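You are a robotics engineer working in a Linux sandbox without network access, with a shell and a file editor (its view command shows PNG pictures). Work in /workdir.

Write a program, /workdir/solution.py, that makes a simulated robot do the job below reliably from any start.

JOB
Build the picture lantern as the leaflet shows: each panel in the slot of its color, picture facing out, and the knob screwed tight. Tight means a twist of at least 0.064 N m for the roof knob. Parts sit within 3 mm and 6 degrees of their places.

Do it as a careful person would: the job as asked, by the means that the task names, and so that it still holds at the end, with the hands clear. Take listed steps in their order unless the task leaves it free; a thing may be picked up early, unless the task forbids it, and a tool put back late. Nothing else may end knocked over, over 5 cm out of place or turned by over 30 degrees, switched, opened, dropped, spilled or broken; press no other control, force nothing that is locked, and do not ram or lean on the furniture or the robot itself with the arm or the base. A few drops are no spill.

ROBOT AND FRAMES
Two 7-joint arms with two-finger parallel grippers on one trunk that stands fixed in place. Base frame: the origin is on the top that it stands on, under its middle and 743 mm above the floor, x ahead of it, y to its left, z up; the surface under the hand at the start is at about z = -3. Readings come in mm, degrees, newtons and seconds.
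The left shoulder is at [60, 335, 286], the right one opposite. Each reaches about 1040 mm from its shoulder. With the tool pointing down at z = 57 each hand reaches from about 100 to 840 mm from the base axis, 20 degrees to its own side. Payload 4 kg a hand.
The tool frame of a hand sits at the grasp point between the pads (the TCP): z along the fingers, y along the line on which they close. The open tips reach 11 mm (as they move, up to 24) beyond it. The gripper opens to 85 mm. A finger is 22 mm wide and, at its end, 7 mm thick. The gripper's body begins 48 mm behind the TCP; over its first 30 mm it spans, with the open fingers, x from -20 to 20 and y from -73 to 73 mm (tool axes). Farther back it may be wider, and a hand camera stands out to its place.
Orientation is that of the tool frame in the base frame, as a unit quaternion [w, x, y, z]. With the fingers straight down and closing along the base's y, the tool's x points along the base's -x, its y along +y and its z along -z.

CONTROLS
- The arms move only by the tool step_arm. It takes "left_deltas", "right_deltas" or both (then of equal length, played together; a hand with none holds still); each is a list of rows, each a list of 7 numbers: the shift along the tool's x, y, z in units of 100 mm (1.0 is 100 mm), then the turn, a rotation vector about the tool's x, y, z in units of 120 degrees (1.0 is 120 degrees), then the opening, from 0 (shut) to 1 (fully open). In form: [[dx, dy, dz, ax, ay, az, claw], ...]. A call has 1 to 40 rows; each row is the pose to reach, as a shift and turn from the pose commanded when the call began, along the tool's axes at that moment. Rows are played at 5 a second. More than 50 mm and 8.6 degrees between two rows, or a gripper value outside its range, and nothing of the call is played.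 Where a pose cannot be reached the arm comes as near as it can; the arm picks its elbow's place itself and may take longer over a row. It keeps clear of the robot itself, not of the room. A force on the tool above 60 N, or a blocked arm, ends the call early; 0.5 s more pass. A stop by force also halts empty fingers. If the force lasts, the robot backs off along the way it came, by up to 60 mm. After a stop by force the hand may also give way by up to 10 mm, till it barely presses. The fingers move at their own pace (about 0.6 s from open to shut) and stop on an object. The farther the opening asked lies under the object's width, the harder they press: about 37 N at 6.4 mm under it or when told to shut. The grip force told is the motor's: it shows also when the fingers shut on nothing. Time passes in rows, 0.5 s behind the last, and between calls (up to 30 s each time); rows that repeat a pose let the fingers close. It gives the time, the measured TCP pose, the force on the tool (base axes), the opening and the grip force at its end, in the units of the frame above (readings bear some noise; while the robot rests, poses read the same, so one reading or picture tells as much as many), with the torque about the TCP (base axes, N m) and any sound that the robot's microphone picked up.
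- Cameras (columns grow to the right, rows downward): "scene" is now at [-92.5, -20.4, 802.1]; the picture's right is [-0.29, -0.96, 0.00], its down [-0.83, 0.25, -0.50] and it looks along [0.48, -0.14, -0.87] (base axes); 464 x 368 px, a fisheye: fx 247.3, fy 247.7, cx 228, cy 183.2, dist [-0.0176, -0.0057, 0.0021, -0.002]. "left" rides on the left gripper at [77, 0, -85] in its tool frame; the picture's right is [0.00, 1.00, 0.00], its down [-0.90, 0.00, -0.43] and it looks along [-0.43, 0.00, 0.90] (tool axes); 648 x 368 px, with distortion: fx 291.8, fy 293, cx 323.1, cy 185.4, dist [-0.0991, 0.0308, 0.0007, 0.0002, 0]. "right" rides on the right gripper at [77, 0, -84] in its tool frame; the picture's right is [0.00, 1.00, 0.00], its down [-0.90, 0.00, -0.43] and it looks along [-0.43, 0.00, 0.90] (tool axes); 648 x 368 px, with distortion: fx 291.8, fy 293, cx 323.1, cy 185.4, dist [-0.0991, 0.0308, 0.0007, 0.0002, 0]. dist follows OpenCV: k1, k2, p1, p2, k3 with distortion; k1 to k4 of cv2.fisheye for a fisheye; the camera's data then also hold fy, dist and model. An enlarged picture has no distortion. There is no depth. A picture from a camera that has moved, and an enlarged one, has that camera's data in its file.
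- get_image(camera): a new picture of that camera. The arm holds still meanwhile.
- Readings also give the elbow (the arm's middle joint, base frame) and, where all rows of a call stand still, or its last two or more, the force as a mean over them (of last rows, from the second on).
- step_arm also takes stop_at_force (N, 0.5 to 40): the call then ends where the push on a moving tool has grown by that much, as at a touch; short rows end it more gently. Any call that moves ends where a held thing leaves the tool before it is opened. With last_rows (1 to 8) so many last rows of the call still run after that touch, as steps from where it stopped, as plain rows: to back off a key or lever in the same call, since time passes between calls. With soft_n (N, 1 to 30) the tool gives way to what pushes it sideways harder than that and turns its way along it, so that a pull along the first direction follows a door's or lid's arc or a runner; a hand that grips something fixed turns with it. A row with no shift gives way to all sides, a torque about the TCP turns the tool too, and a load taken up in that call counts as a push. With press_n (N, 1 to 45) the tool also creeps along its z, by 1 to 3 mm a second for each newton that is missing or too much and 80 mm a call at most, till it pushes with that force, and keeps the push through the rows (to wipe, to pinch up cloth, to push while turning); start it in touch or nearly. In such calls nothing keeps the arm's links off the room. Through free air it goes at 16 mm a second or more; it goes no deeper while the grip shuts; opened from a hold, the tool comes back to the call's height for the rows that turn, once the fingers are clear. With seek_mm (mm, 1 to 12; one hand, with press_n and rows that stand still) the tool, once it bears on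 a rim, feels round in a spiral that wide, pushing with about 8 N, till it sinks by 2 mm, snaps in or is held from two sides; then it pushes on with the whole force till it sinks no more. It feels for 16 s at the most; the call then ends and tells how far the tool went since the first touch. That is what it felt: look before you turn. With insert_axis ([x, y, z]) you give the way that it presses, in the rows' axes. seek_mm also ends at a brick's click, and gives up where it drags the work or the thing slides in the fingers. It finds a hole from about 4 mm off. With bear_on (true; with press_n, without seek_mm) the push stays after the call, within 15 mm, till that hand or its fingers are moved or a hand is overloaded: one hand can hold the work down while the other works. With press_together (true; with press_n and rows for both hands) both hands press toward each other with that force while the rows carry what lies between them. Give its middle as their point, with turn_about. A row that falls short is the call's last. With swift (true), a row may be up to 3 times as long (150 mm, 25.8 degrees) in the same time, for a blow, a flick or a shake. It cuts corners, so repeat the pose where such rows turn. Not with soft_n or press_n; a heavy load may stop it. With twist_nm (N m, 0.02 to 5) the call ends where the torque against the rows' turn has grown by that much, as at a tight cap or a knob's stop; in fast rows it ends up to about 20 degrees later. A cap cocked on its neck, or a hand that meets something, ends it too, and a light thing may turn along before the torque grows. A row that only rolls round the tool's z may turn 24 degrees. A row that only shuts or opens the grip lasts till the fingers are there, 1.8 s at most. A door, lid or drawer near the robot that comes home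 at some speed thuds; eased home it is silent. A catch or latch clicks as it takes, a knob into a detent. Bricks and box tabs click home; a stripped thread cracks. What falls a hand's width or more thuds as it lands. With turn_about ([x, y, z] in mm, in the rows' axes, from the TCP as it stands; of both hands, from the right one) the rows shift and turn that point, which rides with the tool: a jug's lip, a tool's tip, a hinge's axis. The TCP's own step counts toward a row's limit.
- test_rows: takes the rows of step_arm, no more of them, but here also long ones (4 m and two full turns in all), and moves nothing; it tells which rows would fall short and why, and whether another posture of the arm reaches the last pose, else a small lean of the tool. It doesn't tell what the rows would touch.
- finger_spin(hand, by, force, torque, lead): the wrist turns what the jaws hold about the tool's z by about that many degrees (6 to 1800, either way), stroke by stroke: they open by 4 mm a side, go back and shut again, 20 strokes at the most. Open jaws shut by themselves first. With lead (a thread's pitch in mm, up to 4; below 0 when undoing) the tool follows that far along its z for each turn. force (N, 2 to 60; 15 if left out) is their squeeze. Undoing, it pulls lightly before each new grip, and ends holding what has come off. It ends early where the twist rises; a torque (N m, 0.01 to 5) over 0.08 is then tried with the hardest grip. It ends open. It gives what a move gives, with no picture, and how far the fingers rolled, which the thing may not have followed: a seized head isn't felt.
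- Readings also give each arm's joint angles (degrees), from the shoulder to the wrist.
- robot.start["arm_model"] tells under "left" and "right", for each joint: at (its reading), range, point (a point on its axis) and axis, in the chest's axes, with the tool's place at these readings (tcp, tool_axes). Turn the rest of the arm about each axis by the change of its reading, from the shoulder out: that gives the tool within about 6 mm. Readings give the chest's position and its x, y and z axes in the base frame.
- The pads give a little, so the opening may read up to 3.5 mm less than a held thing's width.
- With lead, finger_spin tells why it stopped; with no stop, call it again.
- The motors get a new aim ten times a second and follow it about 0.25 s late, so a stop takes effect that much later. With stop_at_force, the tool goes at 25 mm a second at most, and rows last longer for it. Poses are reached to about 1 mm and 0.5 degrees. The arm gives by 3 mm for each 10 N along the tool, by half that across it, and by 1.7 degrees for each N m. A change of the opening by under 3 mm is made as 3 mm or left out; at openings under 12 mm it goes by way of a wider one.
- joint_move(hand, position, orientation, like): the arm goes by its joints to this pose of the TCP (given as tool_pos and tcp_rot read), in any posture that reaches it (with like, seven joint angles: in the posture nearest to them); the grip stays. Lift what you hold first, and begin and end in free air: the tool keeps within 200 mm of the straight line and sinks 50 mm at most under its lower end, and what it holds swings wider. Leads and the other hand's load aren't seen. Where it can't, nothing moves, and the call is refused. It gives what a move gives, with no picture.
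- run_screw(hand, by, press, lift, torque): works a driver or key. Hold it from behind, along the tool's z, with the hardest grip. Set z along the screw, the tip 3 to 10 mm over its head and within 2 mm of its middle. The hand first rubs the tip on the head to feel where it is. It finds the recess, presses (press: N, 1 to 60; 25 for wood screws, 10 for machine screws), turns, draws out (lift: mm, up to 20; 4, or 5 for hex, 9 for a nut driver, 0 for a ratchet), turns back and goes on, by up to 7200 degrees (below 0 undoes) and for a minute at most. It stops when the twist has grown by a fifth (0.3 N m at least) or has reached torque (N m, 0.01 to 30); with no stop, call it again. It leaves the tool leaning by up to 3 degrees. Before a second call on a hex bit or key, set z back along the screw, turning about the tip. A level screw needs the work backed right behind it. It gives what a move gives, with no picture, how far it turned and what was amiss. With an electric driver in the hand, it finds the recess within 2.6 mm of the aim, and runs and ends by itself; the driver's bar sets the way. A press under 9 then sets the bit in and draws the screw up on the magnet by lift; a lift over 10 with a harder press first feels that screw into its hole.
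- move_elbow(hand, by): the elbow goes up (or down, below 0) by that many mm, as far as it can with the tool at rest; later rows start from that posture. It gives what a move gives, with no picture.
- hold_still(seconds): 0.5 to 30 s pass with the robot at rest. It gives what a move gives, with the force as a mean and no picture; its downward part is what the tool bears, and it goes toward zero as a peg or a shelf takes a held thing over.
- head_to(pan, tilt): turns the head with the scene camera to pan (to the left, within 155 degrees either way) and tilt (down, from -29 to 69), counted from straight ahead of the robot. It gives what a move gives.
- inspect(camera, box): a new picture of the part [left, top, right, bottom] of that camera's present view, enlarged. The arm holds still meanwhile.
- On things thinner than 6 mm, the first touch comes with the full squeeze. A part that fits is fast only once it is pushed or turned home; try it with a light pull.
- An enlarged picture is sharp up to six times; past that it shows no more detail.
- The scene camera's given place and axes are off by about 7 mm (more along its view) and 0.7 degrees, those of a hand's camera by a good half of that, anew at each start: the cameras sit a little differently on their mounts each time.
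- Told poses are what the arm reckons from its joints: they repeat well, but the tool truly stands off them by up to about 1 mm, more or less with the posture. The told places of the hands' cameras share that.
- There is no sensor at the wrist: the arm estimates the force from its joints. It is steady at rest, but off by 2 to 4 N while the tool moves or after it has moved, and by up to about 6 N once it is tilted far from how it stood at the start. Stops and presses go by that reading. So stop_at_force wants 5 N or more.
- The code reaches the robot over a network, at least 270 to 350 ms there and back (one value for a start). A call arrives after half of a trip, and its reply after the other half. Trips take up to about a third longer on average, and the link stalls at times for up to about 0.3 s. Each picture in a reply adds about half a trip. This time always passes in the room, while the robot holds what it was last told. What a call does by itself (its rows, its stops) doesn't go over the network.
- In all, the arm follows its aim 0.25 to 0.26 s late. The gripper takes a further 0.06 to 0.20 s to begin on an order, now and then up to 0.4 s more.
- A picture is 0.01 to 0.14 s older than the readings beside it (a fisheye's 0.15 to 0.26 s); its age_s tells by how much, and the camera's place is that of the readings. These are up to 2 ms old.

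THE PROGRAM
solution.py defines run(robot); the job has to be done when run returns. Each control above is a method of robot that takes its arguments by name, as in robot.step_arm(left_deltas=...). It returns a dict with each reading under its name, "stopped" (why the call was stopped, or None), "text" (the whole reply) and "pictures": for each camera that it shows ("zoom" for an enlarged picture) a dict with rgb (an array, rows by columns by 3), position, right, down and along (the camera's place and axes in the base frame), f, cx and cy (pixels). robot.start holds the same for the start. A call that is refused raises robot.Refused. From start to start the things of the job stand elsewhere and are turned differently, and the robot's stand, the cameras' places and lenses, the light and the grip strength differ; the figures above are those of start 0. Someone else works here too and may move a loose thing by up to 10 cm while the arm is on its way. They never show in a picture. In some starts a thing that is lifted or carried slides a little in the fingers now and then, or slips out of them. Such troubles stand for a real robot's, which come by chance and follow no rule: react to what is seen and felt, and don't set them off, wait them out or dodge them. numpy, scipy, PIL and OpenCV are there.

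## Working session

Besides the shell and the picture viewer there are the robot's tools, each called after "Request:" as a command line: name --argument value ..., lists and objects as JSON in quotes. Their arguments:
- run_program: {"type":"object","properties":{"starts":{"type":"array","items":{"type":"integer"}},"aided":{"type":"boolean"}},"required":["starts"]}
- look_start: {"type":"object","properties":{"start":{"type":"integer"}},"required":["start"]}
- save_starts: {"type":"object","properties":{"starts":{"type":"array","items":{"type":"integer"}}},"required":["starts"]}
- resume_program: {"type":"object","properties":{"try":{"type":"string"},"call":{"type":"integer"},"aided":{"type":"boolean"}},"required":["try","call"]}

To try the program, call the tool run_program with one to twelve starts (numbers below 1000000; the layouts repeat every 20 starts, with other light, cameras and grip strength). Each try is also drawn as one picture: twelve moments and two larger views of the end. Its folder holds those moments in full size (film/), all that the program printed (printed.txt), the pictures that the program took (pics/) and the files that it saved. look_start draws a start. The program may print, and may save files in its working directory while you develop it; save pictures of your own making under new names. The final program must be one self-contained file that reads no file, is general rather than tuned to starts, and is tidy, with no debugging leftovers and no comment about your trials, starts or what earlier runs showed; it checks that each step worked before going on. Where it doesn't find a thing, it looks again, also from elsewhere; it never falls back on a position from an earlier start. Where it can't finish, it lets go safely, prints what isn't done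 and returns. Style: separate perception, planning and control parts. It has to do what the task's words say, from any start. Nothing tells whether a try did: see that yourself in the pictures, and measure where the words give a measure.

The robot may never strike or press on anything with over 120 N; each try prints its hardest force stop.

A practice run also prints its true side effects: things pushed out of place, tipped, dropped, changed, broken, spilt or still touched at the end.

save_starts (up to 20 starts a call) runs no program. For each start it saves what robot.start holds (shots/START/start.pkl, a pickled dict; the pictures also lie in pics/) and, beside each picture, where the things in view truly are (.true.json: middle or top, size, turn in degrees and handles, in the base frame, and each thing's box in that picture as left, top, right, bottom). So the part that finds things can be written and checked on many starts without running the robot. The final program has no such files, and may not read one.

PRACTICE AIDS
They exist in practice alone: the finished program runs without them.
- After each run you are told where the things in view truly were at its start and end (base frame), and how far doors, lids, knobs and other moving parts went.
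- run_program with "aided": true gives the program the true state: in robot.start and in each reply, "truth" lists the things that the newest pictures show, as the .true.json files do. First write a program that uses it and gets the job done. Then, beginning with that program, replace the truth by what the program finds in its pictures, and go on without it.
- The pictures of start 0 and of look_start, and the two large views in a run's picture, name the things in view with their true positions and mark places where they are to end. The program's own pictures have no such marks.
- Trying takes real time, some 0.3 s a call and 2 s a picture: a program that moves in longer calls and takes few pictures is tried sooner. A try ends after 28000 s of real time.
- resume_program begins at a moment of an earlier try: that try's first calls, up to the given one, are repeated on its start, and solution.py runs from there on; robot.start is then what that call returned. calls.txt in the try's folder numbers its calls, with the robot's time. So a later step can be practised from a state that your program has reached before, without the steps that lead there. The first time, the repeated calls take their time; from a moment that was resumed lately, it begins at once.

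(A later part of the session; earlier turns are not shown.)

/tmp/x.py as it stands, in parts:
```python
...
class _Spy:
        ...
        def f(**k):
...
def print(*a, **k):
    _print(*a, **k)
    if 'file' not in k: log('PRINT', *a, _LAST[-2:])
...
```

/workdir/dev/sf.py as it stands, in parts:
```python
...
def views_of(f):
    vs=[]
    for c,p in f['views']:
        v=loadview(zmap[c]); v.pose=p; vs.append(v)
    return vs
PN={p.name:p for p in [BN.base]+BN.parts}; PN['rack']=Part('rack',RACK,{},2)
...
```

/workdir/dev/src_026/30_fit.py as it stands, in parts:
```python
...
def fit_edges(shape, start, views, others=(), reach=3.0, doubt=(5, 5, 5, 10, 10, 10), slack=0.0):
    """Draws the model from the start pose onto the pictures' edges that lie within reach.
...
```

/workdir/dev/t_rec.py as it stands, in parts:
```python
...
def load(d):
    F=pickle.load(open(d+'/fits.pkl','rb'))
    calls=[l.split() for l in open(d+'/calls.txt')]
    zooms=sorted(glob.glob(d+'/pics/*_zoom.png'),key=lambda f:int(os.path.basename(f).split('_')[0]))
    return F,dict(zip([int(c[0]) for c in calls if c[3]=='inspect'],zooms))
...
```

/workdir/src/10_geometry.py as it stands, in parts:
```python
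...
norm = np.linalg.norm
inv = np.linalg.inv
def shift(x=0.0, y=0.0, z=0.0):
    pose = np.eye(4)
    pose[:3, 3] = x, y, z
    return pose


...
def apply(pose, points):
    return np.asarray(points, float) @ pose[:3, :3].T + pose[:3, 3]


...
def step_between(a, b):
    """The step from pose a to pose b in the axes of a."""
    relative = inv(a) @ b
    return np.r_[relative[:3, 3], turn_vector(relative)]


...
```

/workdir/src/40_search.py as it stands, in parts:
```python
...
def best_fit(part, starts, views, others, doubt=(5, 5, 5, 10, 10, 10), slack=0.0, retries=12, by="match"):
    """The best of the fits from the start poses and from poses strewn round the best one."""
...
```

```bash
cd /workdir; cat src/80_job.py; cat dev/debug.py
```

```text
# ======================================================================================
# The job
# ======================================================================================

class Lookout:
    """Finds and measures things, moving the cameras as needed."""

    def __init__(self, robot, arms, bench):
        self.arms, self.bench = arms, bench
        robot.head_to(pan=0, tilt=66)
        self.head = Camera(robot, "scene", robot.get_image(camera="scene")["pictures"]["scene"])

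    @property
    def level(self):
        """The height of the board's top."""
        return 0.0 if self.bench.base.pose is None else self.bench.base.pose[2, 3]

    def other(self, arm):
        return next(other for other in self.arms.values() if other is not arm)

    def surroundings(self, arm, *without):
        known = self.bench.base.pose is not None
        return [self.other(arm).body] + (self.bench.obstacles(*without) + self.bench.verge if known else self.bench.standing())

    def send(self, arm, tool):
        arm.travel(tool, self.surroundings(arm), self.level + HEADROOM)

    def park(self, *arms):
        for arm in arms or sorted(self.arms.values(), key=lambda arm: gap(arm.tool, arm.model.parked)[0]):
            if not arm.parked:
                with suppress(Trouble):
                    self.send(arm, arm.model.parked)
            if not arm.parked or arm.elbow_swing > 75:
                arm.untangle()

    def aim(self, arm, subject, points, wish, partner=None):
        """Brings a hand's camera to bear on points of the subject; returns whether it got there."""
        screens = self.bench.standing(subject) + [self.other(arm).body]
        arm.opening = 85.0
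        tools = plan_viewpoints(arm.model, arm.camera.mount, points, screens, self.surroundings(arm), wish, partner)
        for tool in itertools.islice(tools, 3):
            try:
                self.send(arm, tool)
                return True
            except Trouble:
                self.park(arm)
        return False

    def overviews(self, part):
        """Views of the table with the points to search round: from the head, and then from the hands."""
        grid = np.array(list(itertools.product((50, 220, 390), (85, 255, 425), [self.level + 15])))
        yield [(self.head.look(np.array([230, 230 * side, self.level]), 270), grid * [1, side, 1]) for side in (1, -1)], self.head
        for x, y in itertools.product((250, 80, 400, -60), (-170, 170, -440, 440)):
            arm, centre = self.arms["left" if y > 0 else "right"], np.array([x, y, self.level + 15])
            self.park(self.other(arm))
            if self.aim(arm, part, centre + ring(80, 0, 8), (heading(centre - arm.model.shoulder), 65, 420)):
                yield [(arm.camera.look(centre, 190), centre + ring(115, 0, 4))], arm.camera

    def candidates(self, part, most_tilt=180):
        """Sightings of a part: near where it was last seen, then anywhere on the table."""
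        def closer_look(camera, point):
            if view := camera.look(point, part.shape.radius + 30):
                sighting = recognise(part, view, point, self.bench.standing(part), most_tilt)
                if sighting.match > 0.42:
                    yield sighting

        if part.pose is not None:
            yield from (sighting for sighting in closer_look(self.head, part.middle) if sighting.merit > 0.6)
        for views, camera in self.overviews(part):
            matches = [match for view, points in views for point in points for match in search(part, view, point, 95, most_tilt)]
            spots = []
            for _, pose in sorted(matches, key=lambda match: -match[0] * self.likelihood(part, match[1])):
                middle = apply(pose, part.shape.middle)
                if all(norm(middle - spot) > part.shape.radius + 10 for spot in spots):
                    spots.append(middle)
            found = [sighting for spot in spots[:4] for sighting in closer_look(camera, spot)]
            yield from sorted(found, key=lambda sighting: -sighting.merit * self.likelihood(part, sighting.pose))

    def likelihood(self, part, pose):
        """Lower for a pose in which the part would share its room with something else."""
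        def depth(bodies):
            return max(-shape.distance(apply(inv(place) @ pose, [part.shape.middle]))[0] for shape, place in bodies)

        if part is self.bench.base:
            return 1.0
        return 0.75 if depth(self.bench.standing(part)) > 0 or depth(self.bench.verge) > 30 else 1.0

    def find_base(self):
        """Finds the base and the board, and learns from them how the cameras really sit."""
        bench, base = self.bench, self.bench.base
        sighting = next(self.candidates(base, most_tilt=15), None)
        if sighting is None:
            raise Trouble("the base was not found")
        base.pose = levelled(sighting.pose)
        self.park()
        view = self.head.look(base.middle, 300)
        fits = [(fit_edges(FIXTURES, base.pose @ side, [view], [(STAND, np.eye(4))], 8, (5, 5, 10, 1, 1, 1)), side) for side in SIDES]
        board, bench.board_turn = max(fits, key=lambda pair: pair[0].support)
        for arm in self.arms.values():
            pairs = []
            for aside, elevation in ((-90, 88), (-80, 42), (0, 65), (80, 42), (90, 88)):
                azimuth = heading(base.middle - arm.model.shoulder) + aside * arm.model.mirror
                if self.aim(arm, base, apply(base.pose, ring(45, BASE_TOP, 8)), (azimuth, elevation, 280)):
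                    hand_view = arm.camera.look(base.middle, 80)
                    sighting = recognise(base, hand_view, base.middle, [], most_tilt=15)
                    if sighting.edges > 0.7:
                        pairs.append((hand_view.told, sighting.pose))
            if len(pairs) < 3:
                raise Trouble(f"the {arm.side} camera did not see the base well")
            arm.camera.correction, base.pose = calibrate(pairs)
            self.park(arm)
        self.head.correction = inv(view.told) @ bench.board @ inv(board.pose) @ view.told

    def take_stock(self, loose):
        """Notes where the base and the loose parts are now."""
        self.park()
        self.follow_base([part for part in self.bench.parts if part not in loose])
        for part in loose:
            if part.pose is None or self.has_moved(part):
                part.pose = self.locate(part)
                self.park()

    def follow_base(self, riders):
        """Takes note if the base has shifted, with the board and the parts that ride on it."""
        base = self.bench.base
        view = self.head.look(base.middle, 100)
        near = best_fit(base, [base.pose], [view], self.bench.standing(base), doubt=(8, 8, 0.01, 0.01, 0.01, 4))
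        if near.edges < 0.55:
            far = (sighting for sighting in self.candidates(base, most_tilt=15) if sighting.match > 0.55)
            near = next(far, near)
            self.park()
        if near.edges >= 0.55:
            change = levelled(placed(near.pose, np.r_[near.pose[:2, 3], self.level])) @ inv(base.pose)
            for part in [base, *riders]:
                part.pose = change @ (part.seat.pose if part.pose is None else part.pose)

    def has_moved(self, part):
        """Whether the head sees that the part is no longer where it was."""
        view, others = self.head.look(part.middle, part.shape.radius + 30), self.bench.standing(part)
        if view is None or not unhidden(part.middle[None], view.eye, others).all():
            return False
        return best_fit(part, [part.pose], [view], others, doubt=(2, 2, 2, 3, 3, 3), retries=2).match < 0.5

    def locate(self, part):
        """The part's rough pose, or None."""
        sighting = self.look_in_racks(part) if part.shape is PANEL else None
        sighting = sighting or next(self.candidates(part), None)
        return sighting and sighting.pose

    def look_in_racks(self, panel):
        views = [self.head.look(apply(self.bench.board, [120, y, 40]), 100) for y in (-160, 160)]
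        starts = [rack.pose @ shift(z=5) @ turn(y=lean) @ shift(z=-5) for rack in self.bench.racks() for lean in (-6, 0, 4)]
        sighting = best_fit(panel, starts, views, self.bench.standing(panel), doubt=(2, 2, 1, 1, 6, 1))
        return sighting if sighting.match > 0.55 and sighting.paint > 0.6 else None

    def examine(self, part):
        """Measures a loose part where it was last seen, or else where it turns up; a poor match counts only late."""
        known = [] if part.pose is None else [part.pose]
        for rank, pose in enumerate(itertools.chain(known, (sighting.pose for sighting in self.candidates(part)))):
            part.pose = pose
            self.park()
            if self.look_from_two_sides(part) > max(0.55 - rank / 60, 0.45):
                return
            self.park()
        part.pose = None
        raise Trouble(f"the {part.name} was not found")

    def look_from_two_sides(self, part):
        """Refines a part's rough pose; returns the merit of the result."""
        middle, others = part.middle, self.bench.standing(part)
        overhead = [view for view in [self.head.look(middle, part.shape.radius + 30)] if view]
        arm = min(self.arms.values(), key=lambda arm: arm.model.awkwardness(middle))
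        views, starts = [], [part.pose]
        for aside in (50, -50):
            azimuth = heading(middle - arm.model.shoulder) + aside * arm.model.mirror
            if self.aim(arm, part, middle + ring(10, 0, 6), (azimuth, 48, 320), views[0].eye if views else None):
                views.append(arm.camera.look(middle, part.shape.radius + 25))
                starts.append(recognise(part, views[-1], middle, others).pose)
        if len(views + overhead) < 2:
            return 0.0
        if part.shape is PANEL:
            starts += [start @ shift(z=80) @ turn(x=180) for start in starts]
        sighting = best_fit(part, starts, (views + overhead)[:2], others, slack=0.2, retries=20, by="merit")
        flipped = part.shape is PANEL and picture_side(sighting.pose, views + overhead, others) < 0
        part.pose = sighting.pose @ turn(z=180 * flipped)
        return sighting.merit

    def confirm(self, arm, part):
        """A last look from the hand that is about to take the part."""
        view = arm.camera.look(part.middle, part.shape.radius + 10)
        if view is not None:
            others = self.bench.standing(part) + [arm.body]
            sighting = best_fit(part, [part.pose], [view], others, doubt=(1, 1, 1, 0.5, 0.5, 0.5), retries=4)
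            if sighting.edges < 0.45:
                raise Trouble(f"the {part.name} has moved")
            part.pose = sighting.pose

    def measure(self, part, holder, held=True):
        """Fits a part and its holder in the same views, so that the errors of the cameras' places cancel."""
        corners = np.vstack([apply(thing.pose, thing.shape.corners) for thing in (part, holder)])
        centre = (corners.min(axis=0) + corners.max(axis=0)) / 2
        cameras = [self.head] + [arm.camera for arm in self.arms.values() if norm(arm.camera.pose[:3, 3] - centre) < 480]
        views = [view for camera in cameras if (view := camera.look(centre, 0.9 * norm(corners - centre, axis=1).max()))]
        hands = [arm.body for arm in self.arms.values()]
        others = self.bench.standing(holder) + hands
        doubt = (6, 6, 1 if holder.seat else 0.01, 0.05, 0.05, 3)
        pose = levelled(best_fit(holder, [holder.pose], views, others, doubt=doubt, slack=0.4, retries=4).pose)
        fits = [fit_edges(holder.shape, pose, [view], others, 2, (1, 1, 1, 0.1, 0.1, 0.2)) for view in views]
        if all(fit.support < 0.55 for fit in fits):
            raise Trouble(f"the {holder.name} is not where it was")
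        holder.pose = pose
        for view, fit in zip(views, fits):
            if fit.support > 0.55:
                view.pose = holder.pose @ inv(fit.pose) @ view.pose
        if held:
            starts = [shift(z=-slide) @ part.pose for slide in np.arange(-8, part.slide, 4)]
        else:
            starts = [part.pose] + [part.seat.facing(part).pose @ turn(y=lean) for lean in (0, -3, 3)]
        others = self.bench.standing(part) + hands
        sighting = best_fit(part, starts, views, others, doubt=np.repeat([5, part.shape.radius / 13], 3))
        if sighting.edges < 0.45:
            raise Trouble(f"the {part.name} is not where it should be")
        part.pose = sighting.pose


class Builder:
    def __init__(self, robot):
        self.robot, self.bench = robot, Bench()
        self.arms = {side: Arm(robot, side) for side in HANDS}
        self.lookout = Lookout(robot, self.arms, self.bench)
        self.pending = list(self.bench.parts)
        self.failures = []

    def build(self):
        self.lookout.park()
        self.lookout.find_base()
        while self.pending:
            self.install(self.pending[0])
            self.pending.pop(0)
            self.failures.clear()

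    def install(self, part):
        for attempt in range(16):
            try:
                if attempt and part is self.bench.knob:
                    self.install(self.bench.roof)
                self.lookout.take_stock(self.pending)
                if self.transfer(part):
                    return
            except Trouble as trouble:
                print(f"Trying again: {trouble}.")
                self.let_go(part)
        raise Trouble(f"the {part.name} could not be fitted")

    def transfer(self, part):
        """Takes a part to its seat or to a place on the way there; returns whether it is seated."""
        bench, lookout = self.bench, self.lookout
        lookout.examine(part)
        if part.seat.misfit(part)[0] < 5 and part is not bench.knob and self.is_seated(part):
            return True
        models = {side: arm.model for side, arm in self.arms.items()}
        plan = TransferPlanner(part, bench, models, grips_of(part), self.failures).plan()
        if plan is None:
            raise Trouble(f"no hand can get at the {part.name}")
        arm, place = self.arms[plan.side], plan.place
        self.failures.append((plan.side, part.pose @ plan.grip.tool))
        lookout.park(lookout.other(arm))
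        self.pick(arm, part, plan.grip)
        if place.final and part is bench.knob:
            self.deliver(arm, part, Place(place.holder, place.offset @ shift(z=THREAD_LENGTH), 1))
            self.tighten(arm)
        else:
            self.deliver(arm, part, place)
        self.release(arm)
        if place.final and not self.is_seated(part):
            raise Trouble(f"the {part.name} does not sit right")
        self.failures.pop()
        return place.final

    def is_seated(self, part):
        """Whether the part is seen to sit in its holder, and that holder in its own."""
        holder = part.seat.holder
        self.lookout.measure(part, holder, held=False)
        return part.seat.holds(part) and (holder.seat is None or self.is_seated(holder))

    def pick(self, arm, part, grip):
        arm.opening, standoff = grip.opening, part.pose @ grip.tool @ shift(z=-STANDOFF)
        try:
            self.lookout.send(arm, standoff)
        except NoWay:
            self.lookout.park(arm)
            self.lookout.send(arm, standoff)
        self.lookout.confirm(arm, part)
        if arm.feel_to(part.pose @ grip.tool) > 4:
            raise Trouble(f"the {arm.side} hand met something on its way to the {part.name}")
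        arm.set_opening(grip.width - 10)
        if not arm.loaded or abs(arm.width - grip.width) > 3.5:
            arm.set_opening(grip.opening)
            raise Trouble(f"the {arm.side} hand did not get hold of the {part.name}")
        part.pose = arm.tool @ inv(grip.tool)

    def deliver(self, arm, part, place):
        beside, _, turned = place.misfit(part)
        if beside > 3 or turned > 10:
            self.carry(arm, part, place)
        if place.depth:
            self.insert(arm, part, place)
        else:
            self.guide(arm, part, [shift(z=-3) @ place.pose], pace=4, stop_at_force=6)

    def guide(self, arm, part, poses, **options):
        """Leads the held part through the poses."""
        hold = inv(part.pose) @ arm.tool
        arm.follow([pose @ hold for pose in poses], **options)
        self.keep_track(arm, part, hold)

    def keep_track(self, arm, part, hold):
        part.pose = arm.tool @ inv(hold)
        if not arm.loaded:
            part.pose = fallen(part, self.bench)
            raise Trouble(f"the {part.name} slipped out of the fingers")

    def carry(self, arm, part, place):
        self.guide(arm, part, [lifted(part.pose)], pace=9)
        hold, over = inv(part.pose) @ arm.tool, hovering(part, place)
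        load = [(part.shape, inv(over @ hold) @ shift(z=-slide) @ over) for slide in (0, part.slide / 2)]
        try:
            arm.travel(over @ hold, self.lookout.surroundings(arm, part), self.lookout.level, load)
        finally:
            self.keep_track(arm, part, hold)

    def insert(self, arm, part, place):
        """Lines the held part up with its place under the eyes of all cameras, and eases it in."""
        watcher = self.lookout.other(arm)
        points = apply(place.pose @ shift(z=place.depth + 3), np.vstack(list(part.paint.values())))
        self.lookout.aim(watcher, part, points, (80 * watcher.model.mirror, 38, 380), arm.camera.pose[:3, 3])
        aims = itertools.cycle(place.moved(shift(*offset)) for offset in AIMS)
        aim = next(aims)
        for count in range(24):
            self.lookout.measure(part, place.holder)
            if place.holds(part):
                return
            beside, above, turned = aim.misfit(part)
            start, *way = way_in(aim.facing(part))
            if above < place.depth + 1:
                self.guide(arm, part, [shift(z=place.depth + 5 - above) @ part.pose], pace=4)
            elif beside > 0.8 + count / 40 or turned > max(1.5, 70 / part.shape.radius) or above > place.depth + 6:
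                self.guide(arm, part, [shift(z=5) @ start, start], pace=5, stop_at_force=8)
            else:
                self.guide(arm, part, way, pace=2, stop_at_force=6)
                aim = next(aims)
        raise Trouble(f"the {part.name} did not go in")

    def tighten(self, arm):
        """Screws the knob down until it has taken the full twist twice, and then turns the roof square again."""
        knob, roof = self.bench.knob, self.bench.roof
        roll, twists = heading(-arm.tool[:3, 0]), 0
        for stroke in range(30):
            twists = twists + 1 if arm.screw() else 0
            self.lookout.measure(knob, roof)
            over = shift(*apply(knob.pose, (finger_reach(25) + 3.5) * UP))
            arm.move([over @ turn(z=roll + back) @ DOWN for back in (-45, 60)])
            if twists == 2 or knob.seat.misfit(knob)[1] > max(THREAD_LENGTH + 1 - stroke * THREAD_PITCH / 4, 2):
                break
        if twists < 2 or not knob.seat.holds(knob):
            raise Trouble("the knob does not run down its thread")
        arm.set_opening(15)
        for _ in range(3):
            self.lookout.measure(roof, self.bench.base)
            if max(roof.seat.misfit(roof)) < 1.2:
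                break
            self.guide(arm, roof, [roof.seat.facing(roof).pose] * 2, stop_at_force=8)

    def release(self, arm):
        arm.set_opening(arm.width + 11)
        arm.follow([arm.tool @ shift(z=-STANDOFF)], pace=12)

    def let_go(self, part):
        """After a mishap: puts down what a hand still holds, and draws the hands back."""
        for arm in self.arms.values():
            if arm.loaded and not (part is self.bench.knob and max(part.seat.misfit(part)) < THREAD_LENGTH + 2):
                self.set_aside(arm, part)
            if arm.loaded:
                self.release(arm)
            elif arm.tool[2, 3] < self.lookout.level + HEADROOM - 5:
                arm.follow([arm.tool @ shift(z=-STANDOFF)], pace=12)

    def set_aside(self, arm, part):
        try:
            self.lookout.park(self.lookout.other(arm))
            grip = Grip(inv(part.pose) @ arm.tool, arm.width, arm.width, 0)
            if plan := TransferPlanner(part, self.bench, {arm.side: arm.model}, [grip]).plan(first_stage=1):
                self.deliver(arm, part, plan.place)
                return
        except Trouble as trouble:
            print(f"Lowering the {part.name} where it is: {trouble}.")
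        if arm.loaded:
            arm.follow([placed(arm.tool, np.r_[arm.tool[:2, 3], self.lookout.level])], pace=5, stop_at_force=6)


def run(robot):
    builder = Builder(robot)
    try:
        builder.build()
    except Trouble as trouble:
        print(f"Stopped: {trouble}. Not done: {', '.join(part.name for part in builder.pending)}.")
    try:
        builder.lookout.park()
    except Trouble as trouble:
        print(f"The hands could not be parked: {trouble}.")


# ---- development logging ----
import time, pickle, traceback
np.set_printoptions(precision=2, suppress=True, linewidth=200, legacy='1.25')
_LOG = open('log.txt', 'w'); _N = [0]; _T = [0.0]; _TRUTH = {}; _B = [None]
_NAMES = {'base': 'lantern base', 'tea light': 'battery tea light', 'roof': 'lantern roof', 'knob': 'roof knob', 'green panel': 'tulip panel', 'yellow panel': 'sun panel', 'orange panel': 'leaf panel', 'blue panel': 'snowflake panel'}
def log(*a): print(f'[{_N[0]} {_T[0]:.0f}s]', *a, file=_LOG, flush=True)
def _ps(p): return 'None' if p is None else f"{p[:3,3].round(1)} yaw {heading(p[:3,0]):.1f} tilt {tilt(p):.1f}"
def _tr(part):
    t = _TRUTH.get(_NAMES.get(part.name))
    return '' if t is None or part.pose is None else f"| vs truth {(part.middle - t['centre']).round(1)} tilt {t['tilt']}"
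class _Spy:
    def __init__(s, r): s.r = r; s.start = r.start; s.Refused = r.Refused
    def __getattr__(s, n):
        def f(**k):
            _N[0] += 1
            o = getattr(s.r, n)(**k)
            _T[0] = o.get('time_s', _T[0])
            for t in o.get('truth', []): _TRUTH[t['name']] = t
            if o.get('stopped'): log('   STOP', n, o['stopped'].split(';')[0].replace('the force on the tool changed by as much as was asked', 'touch'))
            for line in o['text'].split('\n'):
                if 'sound' in line or 'heard' in line: log('   SOUND', line)
            if n in ('finger_spin', 'joint_move'): log('  ', n, o.get('fingers rolled'), np.round(o[k['hand'] + '_joint angles']).astype(int))
            return o
        return f
def _wrap(owner, name, after=None, before=None):
    g = globals(); f = getattr(owner, name) if owner else g[name]
    def w(*a, **k):
        if before: before(*a, **k)
        r = f(*a, **k)
        if after: after(r, *a, **k)
        return r
    setattr(owner, name, w) if owner else g.__setitem__(name, w)
_LAST = []
_wrap(Trouble, '__init__', lambda r, s, *a: log('   trouble:', *a))
_FITS = []
_wrap(View, '__init__', lambda r, v, *a: setattr(v, 'call', _N[0]))
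def _shape_name(sh):
    return next((k for k, v in globals().items() if v is sh), None) or next(f'gripper({w})' for w in range(100) if gripper(w) is sh)
def _fit(r, part, starts, views, others, **k):
    import sys
    _LAST.append(f'{r.edges:.2f}/{r.paint:.2f}')
    _FITS.append(dict(call=_N[0], part=part.name, by=sys._getframe(2).f_code.co_name, starts=starts, views=[(v.call, v.pose) for v in views], others=[(_shape_name(s), p) for s, p in others],
                      kw=k, pose=r.pose, edges=r.edges, paint=r.paint, truth=_TRUTH.get(_NAMES.get(part.name))))
_wrap(None, 'best_fit', _fit)
_wrap(Arm, 'set_opening', lambda r, a, o: log('  opening', round(o), a.width, a.tool[:3, 3].round(1), a.reading[a.side + '_force']))
_wrap(None, 'recognise', lambda r, part, *a, **k: part.name != 'base' and log('  recognise', part.name, _ps(r.pose), _LAST[-1]))
_wrap(None, 'picture_side', lambda r, *a: log('  picture_side', round(r, 3)))
_wrap(None, 'calibrate', lambda r, s, *a: log('calibrate', len(s), step_between(np.eye(4), r[0]), _ps(r[1])))
_wrap(Lookout, 'has_moved', lambda r, s, p: r and log('MOVED?', p.name, _LAST[-1], _tr(p)))
_wrap(Lookout, 'locate', lambda r, s, p: log('  locate', p.name, _ps(r)))
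_wrap(Lookout, 'follow_base', lambda r, s, p: log('  follow_base', _ps(s.bench.base.pose), _LAST[-1], _tr(s.bench.base)))
_wrap(Lookout, 'aim', lambda r, s, a, p, *x: r or log('NO VIEWPOINT', a.side, p.name))
_wrap(TransferPlanner, 'plan', lambda r, s, **k: r and log('plan', r.side, 'final', r.place.final, f'c{r.cost:.1f}', 'w', r.grip.width, r.grip.opening, 'pitch', round(lean(r.grip.tool)), 'leans', round(lean(s.part.pose @ r.grip.tool)), round(lean(r.place.pose @ r.grip.tool)), 'to', r.place.holder.name, _ps(r.place.pose)))
_wrap(Lookout, 'find_base', lambda r, s: log('head', step_between(np.eye(4), s.head.correction), 'turn', heading(s.bench.board_turn[:3, 0]), _tr(s.bench.base)))
_wrap(Lookout, 'examine', lambda r, s, p: log('examine', p.name, _ps(p.pose), _LAST[-1], _tr(p)))
_wrap(Lookout, 'confirm', lambda r, s, a, p: log('confirm', _ps(p.pose), _LAST[-1], _tr(p)))
def _rel(p, h):
    if p.seat and h is p.seat.holder:
        q = inv(p.seat.pose) @ p.pose; return np.r_[q[:3, 3], turn_vector(swing(UP, q[:3, 2]))[:2], wrap(heading(q[:3, 0]) * p.folds) / max(p.folds, 1)]
    return step_between(h.pose, p.pose)
_wrap(Lookout, 'measure', lambda r, s, p, h, *a, **k: log('  measure', p.name, _rel(p, h), _LAST[-2:], h.name, _ps(h.pose), (wrap(_TRUTH['roof knob']['yaw'] - _TRUTH['lantern roof']['yaw']) if 'roof knob' in _TRUTH and 'lantern roof' in _TRUTH and p.name in ('knob', 'roof') else '')))
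def _force(a): return f"F {np.array(a.reading[a.side + '_force'])} w {a.width}"
_wrap(Builder, 'guide', lambda r, s, a, p, poses, **k: log('  guide', len(poses), 'short', step_between(poses[-1], p.pose), _force(a)))
_wrap(Arm, 'travel', lambda r, a, t, *x, **k: log('  travel', a.side, t[:3, 3].round(), 'lean', round(lean(t)), np.round(a.joints).astype(int)))
def _save(tag):
    b = _B[0]
    pickle.dump(dict(poses={p.name: p.pose for p in [b.bench.base] + b.bench.parts}, corr={c.name: c.correction for c in [b.lookout.head] + [a.camera for a in b.arms.values()]},
                     pending=[p.name for p in b.pending], openings={h: a.opening for h, a in b.arms.items()}, start=b.robot.start, head=b.lookout.head.lens), open(f'state_{_N[0]}_{tag}.pkl', 'wb'))
_wrap(Builder, 'transfer', before=lambda s, p: (_B.__setitem__(0, s), log('=== transfer', p.name), _save(p.name.split()[0])))
_print = print
def print(*a, **k):
    _print(*a, **k)
    if 'file' not in k: log('PRINT', *a, _LAST[-2:])
_run = run
def run(robot):
    t0 = time.time()
    try: _run(_Spy(robot))
    except Exception: log(traceback.format_exc()); _print('CRASH')
    finally: pickle.dump(_FITS, open('fits.pkl', 'wb')); log('real time', round(time.time() - t0), 'cpu', round(time.process_time()))
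```

```bash
cd /workdir; cat dev/lg.sh dev/sm.sh; cat dev/sf.py; cat dev/t_rec.py | head -60; sh dev/lg.sh 027 46 120 200
```

```text
# lg.sh run start from to [pattern to drop]
awk -v a=$3 -v b=$4 '{n=substr($1,2)+0; if ($0 !~ /^\[/ || (n>=a && n<=b)) print}' /workdir/runs/$1_start$2/log.txt | grep -vE "${5:-recognise}" | sed -E "s/ +/ /g; s/\[ /[/g; s/ \]/]/g; s/'//g; s/ tilt 0.0//; s/ [0-9]+s\]/]/" | cut -c1-190
# sm.sh run : one line per start
for d in $(ls -dv /workdir/runs/$1_start*); do echo -n "${d##*_}: "; grep -E "===|PRINT|real time|SOUND|Error" $d/log.txt | sed -E "s/ [0-9]+s\]/]/; s/=== transfer //; s/PRINT Trying again: (the )?/!/; s/ panel//; s/\['[0-9].*//; s/ +/ /g; s/\] /]/; s/SOUND heard: /~/" | cut -c1-60 | tr '\n' ' ' | cut -c1-${2:-700}; echo; done
# sf.py run start call... : draw the last fit at these calls
exec(open('/workdir/dev/dv.py').read())
run,s=sys.argv[1:3]; d=f'/workdir/runs/{run}_start{s}'
F=pickle.load(open(d+'/fits.pkl','rb'))
calls=[l.split() for l in open(d+'/calls.txt')]
zooms=sorted(glob.glob(d+'/pics/*_zoom.png'),key=lambda f:int(os.path.basename(f).split('_')[0]))
zmap=dict(zip([int(c[0]) for c in calls if c[3]=='inspect'],zooms))
def views_of(f):
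    vs=[]
    for c,p in f['views']:
        v=loadview(zmap[c]); v.pose=p; vs.append(v)
    return vs
PN={p.name:p for p in [BN.base]+BN.parts}; PN['rack']=Part('rack',RACK,{},2)
if __name__=='__main__':
    ims=[]
    for c in sys.argv[3:]:
        f=[f for f in F if f['call']==int(c)][-1]; oth=[(eval(n),p) for n,p in f['others']]
        for v in views_of(f): ims.append(label(draw(v,[(PN[f['part']].shape,f['pose'])],oth,z=float(os.environ.get("Z",1))),f"{c} {f['part']} {f['edges']:.2f}"))
    grid(ims,int(os.environ.get("C",3)))
import sys,glob,os,pickle,json,time
SRC=sys.argv[1]
code=open('/workdir/dev/dv.py').read().replace('/workdir/src/',SRC+'/'); exec(code)
cv2.setNumThreads(1)
PN={p.name:p for p in [BN.base]+BN.parts}
def load(d):
    F=pickle.load(open(d+'/fits.pkl','rb'))
    calls=[l.split() for l in open(d+'/calls.txt')]
    zooms=sorted(glob.glob(d+'/pics/*_zoom.png'),key=lambda f:int(os.path.basename(f).split('_')[0]))
    return F,dict(zip([int(c[0]) for c in calls if c[3]=='inspect'],zooms))
def views_of(f,zmap):
    vs=[]
    for c,p in f['views']:
        v=loadview(zmap[c]); v.pose=p; vs.append(v)
    return vs
def err(part,a,b):
    k=0 if part.shape is PANEL else 2
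    an=angle(a[:3,k],b[:3,k])
    return norm(apply(a,part.shape.middle)-apply(b,part.shape.middle)), min(an,180-an) if k==0 else an
if __name__=='__main__' and len(sys.argv)>2:
    rng=np.random.default_rng(1); res={}
    for d in sorted(glob.glob('/workdir/runs/02[56]*')):
        F,zmap=load(d)
        # seated panels in the head's view before the roof goes on
        roof=next(f['call'] for f in F if f['by']=='examine' and f['part']=='roof')
        f=[f for f in F if f['by']=='follow_base' and f['call']<roof][-1]
        b=BN; b.base.pose=f['pose']
        for p in b.parts: p.pose=p.seat.pose if p in [b.light,*b.panels] else None
        v=views_of(f,zmap)[0]
        for p in b.panels:
            true=p.pose; mid=p.middle; oth=b.standing(p); p.pose=None
            s=recognise(p,v,mid+rng.normal(size=3)*6,oth); p.pose=true
            e=err(p,s.pose,true); res.setdefault('seated '+p.name,[]).append((e[0]<25 and e[1]<15,s.merit))
        for f in F:
            if f['by']=='examine' and f['edges']>0.7 and f['paint']>0.55 and 'panel' in f['part'] and (tilt(f['pose'])>10 or f['part'][0]=='g'):
                p=PN[f['part']]; p.pose=None; oth=[(eval(n),q) for n,q in f['others']]
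                for v in views_of(f,zmap):
                    s=recognise(p,v,apply(f['pose'],p.shape.middle)+rng.normal(size=3)*6,oth)
                    e=err(p,s.pose,f['pose']); res.setdefault('hand',[]).append((e[0]<15 and e[1]<10,s.merit))
    for k,v in res.items():
        v=np.array(v); print(SRC[-7:],k,int(v[:,0].sum()),'/',len(v),'merit right',np.sort(v[v[:,0]>0,1])[:3],'wrong',np.sort(v[v[:,0]==0,1])[-3:])
[122] travel left [407. 304. 224.] lean 17 [21 20 37 104 -23 74 -32]
[125] travel left [406. 108. 224.] lean 17 [31 30 -10 85 10 81 15]
[126] picture_side -0.12
[126] examine orange panel [345. 207.9 6.6] yaw -175.2 tilt 2.4 0.92/0.75 
[126] plan left final True c0.7 w 4 26 pitch 0 leans 2 0 to base [271.3 94.8 9.7] yaw 5.1
[127] travel left [340. 207. 132.] lean 2 [40 15 19 129 -6 35 -113]
[128] confirm [345.3 207.9 6.6] yaw -175.1 tilt 2.8 0.98/0.63 
[131] opening -6 3.8 [342. 206.5 77.3] [3.5, 0.5, -0.8]
[132] guide 1 short [0.15 -0.14 -0.07 -0.08 -0.08 -0.] F [1. -0.9 -1.1] w 3.8
[133] travel left [281. 96. 132.] lean 0 [29 19 -22 124 11 39 26]
[135] travel right [124. -27. 265.] lean 27 [81 -7 -17 127 28 48 105]
[138] measure orange panel [9.59 -0.25 51.46 0.31 -0.43 -0.24] [0.91/1.00, 0.89/0.82] base [235.4 91.9 5.7] yaw 5.0 
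[139] guide 2 short [1.02 0.6 -0.35 0.39 -0.35 -0.23] F [1.5 0. -1.4] w 3.8
[142] measure orange panel [0.81 0.35 16.5 0.26 -0.31 -0.21] [0.87/1.00, 0.92/0.83] base [235.3 91.9 5.7] yaw 5.0 
[143] guide 2 short [0.05 0.39 0.61 -0.29 0.12 0.28] F [1.2 -1.7 -1.3] w 3.8
[146] measure orange panel [2.87 1.51 13.61 -0.15 0.57 1.19] [0.88/1.00, 0.80/0.82] base [235.3 91.8 5.7] yaw 5.0 
[147] guide 1 short [-0.04 -0.4 -0.29 0. -0. -0.] F [1.4 -0.5 -1.7] w 3.8
[150] measure orange panel [-0.59 0.07 14.38 -0.34 0.31 0.26] [0.87/1.00, 0.79/0.79] base [235.3 91.8 5.7] yaw 5.0 
[151] guide 1 short [0.42 -0.94 -0.43 -0. -0. 0.] F [1.1 0.6 -1.6] w 3.8
[154] measure orange panel [-0.22 -0.6 14.03 -0.23 0.72 0.27] [0.89/1.00, 0.76/0.84] base [235.4 91.9 5.7] yaw 5.0 
[155] guide 1 short [-0.15 0.61 0.73 -0. -0. 0.] F [2. 0.2 -2.2] w 3.8
[158] measure orange panel [-0.45 -0.45 12.3 -0.37 0.59 0.38] [0.89/1.00, 0.72/0.73] base [235.3 91.9 5.7] yaw 5.0 
[159] guide 1 short [-0. -0.16 -0.2 -0.16 0.01 -0.] F [2. 0.3 -2.3] w 3.8
[162] measure orange panel [-0.54 -0.47 22.68 -0.47 0.76 0.19] [0.86/1.00, 0.74/0.70] base [235.3 91.9 5.7] yaw 5.0 
[163] guide 2 short [-0.38 0.02 0.07 0.08 0.17 -0.29] F [1.7 -0.4 -1.3] w 3.8
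[166] measure orange panel [-0.42 -0.17 12.5 -0.18 0.13 -0.13] [0.90/1.00, 0.71/0.73] base [235.3 91.8 5.7] yaw 5.0 
[167] guide 1 short [0.02 0.2 -0.1 0. -0. 0.] F [1.4 -0.1 -1.5] w 3.8
[170] measure orange panel [-0.68 -0.02 23.68 -0.06 0.21 -0.05] [0.89/1.00, 0.72/0.69] base [235.2 91.8 5.7] yaw 5.0 
[171] guide 2 short [0.3 -0.68 0.08 -0.08 -0.27 -0.21] F [1.1 0.5 -1.2] w 3.8
[174] measure orange panel [0.35 -0.47 11.72 -0.11 -0.24 -0.1] [0.88/1.00, 0.72/0.72] base [235.3 91.9 5.7] yaw 5.0 
[175] guide 1 short [0.14 0.49 0.12 -0. -0. 0.16] F [1.5 -0.2 -0.7] w 3.8
[178] measure orange panel [0.98 -0.11 24.67 -0.11 -0.16 -0.28] [0.88/1.00, 0.68/0.69] base [235.2 91.9 5.7] yaw 5.0 
[179] guide 2 short [-0.26 -0.28 -0.23 -0.02 -0.08 0.2] F [1.7 0.6 -0.7] w 3.8
[182] measure orange panel [-0.03 -0.3 12.66 -0.07 -0.31 0.29] [0.86/1.00, 0.75/0.76] base [235.3 91.9 5.7] yaw 5.0 
[183] guide 1 short [0.7 0.03 -0.24 -0. -0. 0.] F [2. 1.2 -1.5] w 3.8
[186] measure orange panel [0.39 -0.28 22.71 -0.16 -0.13 0.35] [0.89/1.00, 0.71/0.70] base [235.3 91.8 5.7] yaw 5.0 
[187] guide 2 short [-0.99 0.63 0. 0.26 0.26 -0.29] F [2. 0.4 -1.4] w 3.8
[190] measure orange panel [-1.01 1.15 12.77 0.56 0.29 -0.33] [0.88/1.00, 0.67/0.79] base [235.3 91.9 5.8] yaw 5.0 
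[191] guide 1 short [-0. 0. 0.37 -0. 0. 0.16] F [2.1 0.1 -1.4] w 3.8
[194] measure orange panel [-1.3 0.89 23.75 0.49 0.07 -0.07] [0.84/1.00, 0.72/0.68] base [235.2 91.9 5.8] yaw 5.0 
[195] guide 2 short [0.47 0. -0.55 0. 0.09 -0.07] F [1.7 -0.3 0.5] w 3.8
[198] measure orange panel [0.42 -0.18 11.51 -0.24 0.3 -0.01] [0.88/1.00, 0.70/0.73] base [235.3 91.9 5.8] yaw 5.0 
[199] guide 1 short [-0. -0. 0.31 -0. -0. 0.] F [2.7 -0.7 -0.2] w 3.8
```

```bash
cd /workdir; cat > dev/t146.py <<'E'
import sys; sys.argv=['x','027','46']
exec(open('/workdir/dev/sf.py').read().split("if __name__")[0])
f142=[f for f in F if f['call']==142][-1]; f=[f for f in F if f['call']==146][-1]
h142=[f for f in F if f['call']==142][0]; h=[g for g in F if g['call']==146][0]
p=PN[f['part']]; oth=[(eval(n),q) for n,q in f['others']]
vs=views_of(f)
for a,b,nm in ((h142,f142,142),(h,f,146)):
    for (c,p0),(c,p1) in zip(a['views'],b['views']):
        print(nm,c,'view correction in base frame',step_between(a['pose'], p1@inv(p0)@a['pose']).round(2))
seat=h['pose']@p.seat.offset
for s in f['starts']:
    r=fit_edges(p.shape,s,vs,oth,2+p.shape.radius/20,f['kw']['doubt'])
    r2=fit_edges(p.shape,s,vs,oth,1.5,f['kw']['doubt'])
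    print(step_between(seat,s).round(1),'->',step_between(seat,r.pose).round(1),round(r.support,2),'| small reach',step_between(seat,r2.pose).round(1),round(r2.support,2))
E
python3 dev/t146.py; C=3 Z=0.7 python3 dev/sf.py 027 46 142 146
```

```text
142 140 view correction in base frame [-0.34  0.23  0.3  -0.   -0.01 -0.01]
142 141 view correction in base frame [ 0.03 -0.26 -0.81 -0.   -0.    0.04]
142 142 view correction in base frame [-0.15  0.11 -0.01 -0.01 -0.01 -0.01]
146 144 view correction in base frame [-0.31  0.19  0.33 -0.   -0.01 -0.02]
146 145 view correction in base frame [-0.01 -0.12 -0.78 -0.   -0.    0.03]
146 146 view correction in base frame [-0.13  0.04  0.01 -0.01 -0.   -0.03]
[ 0.   0.5 17.6 -0.3  0.1  0.3] -> [-0.4 -0.4 17.4 -0.   0.2  0.2] 0.77 | small reach [-0.4 -0.4 17.4 -0.   0.2  0.1] 0.77
[ 0.   0.5 13.6 -0.3  0.1  0.3] -> [-0.4 -0.4 17.3 -0.   0.2  0.1] 0.77 | small reach [-0.9 -0.9 15.1 -0.9  1.3 -0.1] 0.67
[ 0.   0.5  9.6 -0.3  0.1  0.3] -> [-0.4 -0.4 17.3 -0.   0.2  0.2] 0.77 | small reach [-0.7 -0.6 11.7 -0.3  0.6  0.1] 0.63
[ 0.   0.5  5.6 -0.3  0.1  0.3] -> [-0.9 -0.8  1.4 -0.6  0.9 -0. ] 0.66 | small reach [-1.  -0.8  3.4 -0.6  1.  -0.1] 0.61
[ 0.   0.5  1.6 -0.3  0.1  0.3] -> [-0.9 -0.8  1.3 -0.5  0.9 -0. ] 0.66 | small reach [-0.9 -0.8  1.3 -0.5  0.8  0. ] 0.66
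[ 0.   0.5 -2.4 -0.3  0.1  0.3] -> [-0.9 -0.8  1.2 -0.5  0.8 -0. ] 0.66 | small reach [-1.  -0.8 -1.9 -0.5  0.8  0. ] 0.64
[ 0.   0.5 -6.4 -0.3  0.1  0.3] -> [-0.9 -0.9 -7.9 -0.5  0.8 -0. ] 0.6 | small reach [-0.9 -0.8 -8.1 -0.5  0.8 -0. ] 0.6
[  0.    0.5 -10.4  -0.3   0.1   0.3] -> [ -0.9  -0.8 -11.6  -0.5   0.7  -0.1] 0.59 | small reach [ -0.9  -0.7 -11.   -0.3   0.8  -0.1] 0.59
[  0.    0.5 -14.4  -0.3   0.1   0.3] -> [ -0.9  -0.7 -13.8  -0.3   0.7  -0.1] 0.58 | small reach [ -0.9  -0.6 -13.7  -0.2   0.7  -0.1] 0.58
```

View /workdir/dev/v.png

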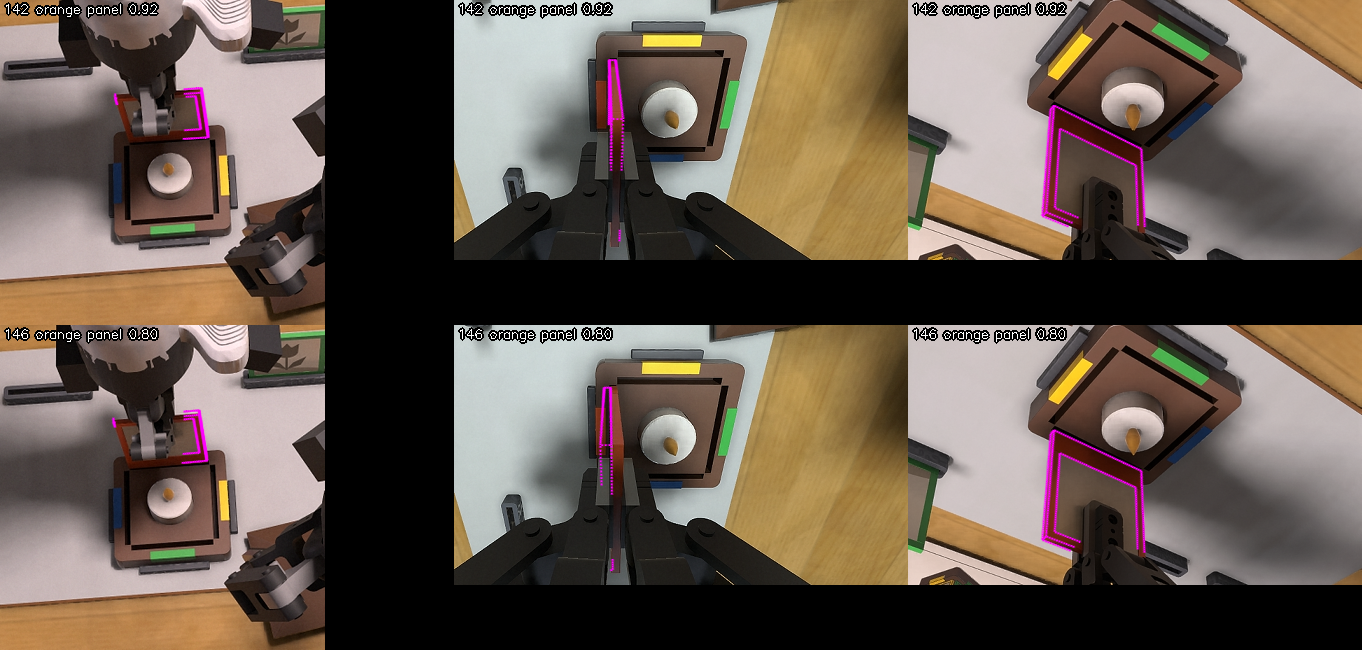

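```bash
cd /workdir; nproc; cat > dev/t_plane.py <<'E'
import sys; sys.argv=['x','/workdir/src']
exec(open('/workdir/dev/t_rec.py').read().split("if __name__")[0])
rows={}
for d in sorted(glob.glob('/workdir/runs/02[567]*')):
    F=pickle.load(open(d+'/fits.pkl','rb'))
    for f in F:
        if f['by']=='measure' and 'slack' not in f['kw']:
            p=PN[f['part']]; mid=apply(f['pose'],p.shape.middle)
            n,tool=min([(n,q) for n,q in f['others'] if n.startswith('gripper')],key=lambda t:norm(t[1][:3,3]-mid))
            w=int(n[8:-1]); loc=apply(inv(tool),mid)
            widths={'roof':(25,),'knob':(25,),'tea light':(36,)}.get(f['part'],(4,66,80))
            held=min(abs(w-x) for x in widths)<4 and norm(loc)<70
            if held or (f['part']=='knob' and norm(loc)<30): rows.setdefault((f['part'].split()[-1],held),[]).append((loc[1],f['edges'],d[-11:],f['call']))
for k,v in rows.items():
    y=np.array([r[0] for r in v]); e=np.array([r[1] for r in v])
    print(k,len(v),'y pct',np.percentile(abs(y),[50,90,97,100]).round(2),'edges pct',np.percentile(e,[0,3,10,50]).round(2))
    print('   ',[(round(r[0],1),round(r[1],2),r[2],r[3]) for r in sorted(v,key=lambda r:-abs(r[0])) if r[2]!='027_start46'][:6])
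E
python3 dev/t_plane.py
```

```text
2
('light', np.True_) 119 y pct [0.31 0.81 0.99 1.19] edges pct [0.62 0.68 0.7  0.74]
    [(np.float64(-1.2), 0.77, '026_start37', 101), (np.float64(1.1), 0.74, '026_start36', 109), (np.float64(1.1), 0.7, '027_start40', 91), (np.float64(1.0), 0.77, '027_start57', 89), (np.float64(1.0), 0.72, '027_start40', 87), (np.float64(-1.0), 0.73, '025_start23', 119)]
('panel', np.True_) 425 y pct [0.34 0.88 1.35 3.29] edges pct [0.52 0.71 0.79 0.88]
    [(np.float64(-1.9), 0.9, '025_start26', 131), (np.float64(1.6), 0.84, '026_start22', 199), (np.float64(1.6), 0.8, '026_start22', 203), (np.float64(1.6), 0.89, '026_start36', 144), (np.float64(1.6), 0.82, '026_start22', 207), (np.float64(-1.5), 0.88, '026_start34', 132)]
('roof', np.True_) 151 y pct [0.34 0.89 1.28 1.86] edges pct [0.62 0.65 0.68 0.73]
    [(np.float64(1.9), 0.78, '026_start22', 425), (np.float64(1.8), 0.78, '026_start22', 421), (np.float64(-1.4), 0.69, '026_start34', 294), (np.float64(1.3), 0.68, '026_start36', 298), (np.float64(1.3), 0.68, '026_start36', 290), (np.float64(-1.2), 0.7, '026_start34', 298)]
('knob', np.True_) 91 y pct [0.23 0.84 1.36 1.93] edges pct [0.84 0.84 0.86 0.9 ]
    [(np.float64(-1.9), 0.93, '025_start39', 368), (np.float64(-1.6), 0.94, '025_start39', 376), (np.float64(-1.5), 0.95, '025_start39', 372), (np.float64(1.3), 0.9, '026_start36', 329), (np.float64(-1.3), 0.88, '026_start34', 362), (np.float64(1.2), 0.89, '026_start36', 333)]
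('knob', False) 600 y pct [0.3  0.79 1.14 1.86] edges pct [0.8  0.82 0.85 0.89]
    [(np.float64(1.9), 0.87, '027_start45', 457), (np.float64(-1.7), 0.92, '025_start39', 420), (np.float64(-1.5), 0.83, '027_start47', 488), (np.float64(1.3), 0.89, '025_start25', 515), (np.float64(1.3), 0.9, '026_start36', 382), (np.float64(1.3), 0.87, '026_start36', 422)]
```

```bash
cd /workdir; cat > dev/t_plane2.py <<'E'
import sys; K=int(sys.argv[1]); sys.argv=['x','/workdir/src']
exec(open('/workdir/dev/t_rec.py').read().split("if __name__")[0])
np.set_printoptions(precision=1, suppress=True, legacy='1.25')
rows={}
for d in sorted(glob.glob('/workdir/runs/02[67]*'))[::-1][K::2]:
    F,zmap=load(d)
    for i,f in enumerate(F):
        if f['by']=='measure' and 'slack' not in f['kw']:
            p=PN[f['part']]; mid=apply(f['pose'],p.shape.middle)
            n,tool=min([(n,q) for n,q in f['others'] if n.startswith('gripper')],key=lambda t:norm(t[1][:3,3]-mid))
            w=int(n[8:-1]); loc=apply(inv(tool),mid)
            widths={'roof':(25,),'knob':(25,),'tea light':(36,)}.get(f['part'],(4,66,80))
            held=min(abs(w-x) for x in widths)<4 and norm(loc)<70
            if not (held or (f['part']=='knob' and norm(loc)<30 and f['call']%5==0)): continue
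            pose=f['starts'][0]; across=tool[:3,1]
            centred=shift(*across*(across@(tool[:3,3]-apply(pose,p.shape.middle))))@pose
            starts=[shift(z=-s)@centred for s in np.arange(-8,p.slide,4)]
            doubt=np.repeat([5,p.shape.radius/13],3); doubt[:3]-=4*abs(across@pose[:3,:3])
            s=best_fit(p,starts,views_of(f,zmap),[(eval(n),q) for n,q in f['others']],doubt=doubt)
            dd=norm(s.pose[:3,3]-f['pose'][:3,3])
            rows.setdefault(f['part'].split()[-1],[]).append(dd)
            if dd>0.7: print(d[-11:],f['call'],f['part'],'d',step_between(f['pose'],s.pose)[:3],f"old {f['edges']:.2f} new {s.edges:.2f} y {loc[1]:.1f} -> {apply(inv(tool)@s.pose,p.shape.middle)[1]:.1f}",flush=True)
for k,v in rows.items(): print(k,len(v),np.percentile(v,[50,90,97]).round(2).tolist())
E
(python3 dev/t_plane2.py 0 > dev/p0.txt 2>&1 &  python3 dev/t_plane2.py 1 > dev/p1.txt 2>&1; wait); cat dev/p0.txt dev/p1.txt
```

```text
027_start47 215 yellow panel d [ 1.  -0.4 -1. ] old 0.87 new 0.85 y -0.3 -> -1.0
027_start40 87 tea light d [0.3 0.6 1.3] old 0.72 new 0.73 y 1.0 -> 0.8
026_start36 261 green panel d [ 0.6 -0.  -0.6] old 0.80 new 0.79 y 0.8 -> 1.3
026_start34 254 green panel d [-0.6  0.   0.4] old 0.88 new 0.89 y -1.3 -> -1.6
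026_start34 262 green panel d [ 0.9 -0.2 -0.8] old 0.81 new 0.79 y -1.3 -> -0.5
026_start22 89 tea light d [ 0.6 -0.1 -0.5] old 0.79 new 0.79 y 0.1 -> -0.0
light 36 [0.03, 0.15, 0.78]
panel 127 [0.05, 0.16, 0.69]
roof 50 [0.01, 0.02, 0.04]
knob 70 [0.04, 0.13, 0.24]
027_start49 268 green panel d [-0.1 -0.  -1.6] old 0.84 new 0.86 y -0.3 -> -0.2
027_start46 146 orange panel d [-3.3 -1.9  3.7] old 0.80 new 0.77 y -3.3 -> 0.2
027_start46 150 orange panel d [0.  0.1 8.2] old 0.79 new 0.94 y 0.4 -> 0.3
027_start46 154 orange panel d [ 0.2 -0.  13.4] old 0.76 new 0.90 y -0.0 -> 0.0
027_start46 158 orange panel d [ 0.6  0.2 19.8] old 0.72 new 0.92 y 0.1 -> -0.1
027_start46 166 orange panel d [ 0.6  0.3 20.8] old 0.71 new 0.91 y 0.3 -> 0.0
027_start46 174 orange panel d [ 0.6  0.3 21.3] old 0.72 new 0.92 y 0.4 -> 0.2
027_start46 182 orange panel d [ 0.4  0.2 20.1] old 0.75 new 0.91 y -0.2 -> -0.2
027_start46 190 orange panel d [ 0.4  0.1 20.4] old 0.67 new 0.93 y -0.0 -> -0.0
027_start46 198 orange panel d [ 0.7  0.4 21. ] old 0.70 new 0.91 y 0.3 -> -0.1
027_start46 202 orange panel d [ 0.1  0.1 12.5] old 0.67 new 0.69 y 0.4 -> 0.3
027_start44 293 green panel d [-0.4  0.1  0.9] old 0.77 new 0.73 y -0.8 -> -1.2
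027_start42 114 tea light d [ 0.6 -0.2 -0.5] old 0.73 new 0.74 y -0.5 -> -0.7
027_start42 122 tea light d [ 0.5 -0.3 -0.4] old 0.74 new 0.76 y -0.1 -> -0.3
027_start42 130 tea light d [ 0.6 -0.2 -0.5] old 0.75 new 0.77 y 0.0 -> -0.1
026_start27 178 blue panel d [0.1 0.1 3.2] old 0.85 new 0.86 y 0.8 -> 0.9
026_start27 211 yellow panel d [-0.1  0.2  0.8] old 0.81 new 0.81 y -0.3 -> -0.3
026_start21 401 blue panel d [ 2.  -0.1  0.1] old 0.67 new 0.69 y -0.3 -> -0.2
026_start21 439 blue panel d [ 0.1  0.1 16.3] old 0.52 new 0.60 y 0.6 -> 0.6
026_start21 443 blue panel d [-0.3 -0.1  9.3] old 0.72 new 0.74 y 0.4 -> 0.4
026_start21 447 blue panel d [-0.3  0.1  8.6] old 0.68 new 0.70 y 0.2 -> 0.2
026_start21 451 blue panel d [ 0.   0.1 16.3] old 0.69 new 0.83 y 0.3 -> 0.1
light 46 [0.04, 0.48, 0.77]
panel 154 [0.05, 1.88, 19.92]
roof 50 [0.01, 0.02, 0.03]
knob 91 [0.03, 0.14, 0.29]
```

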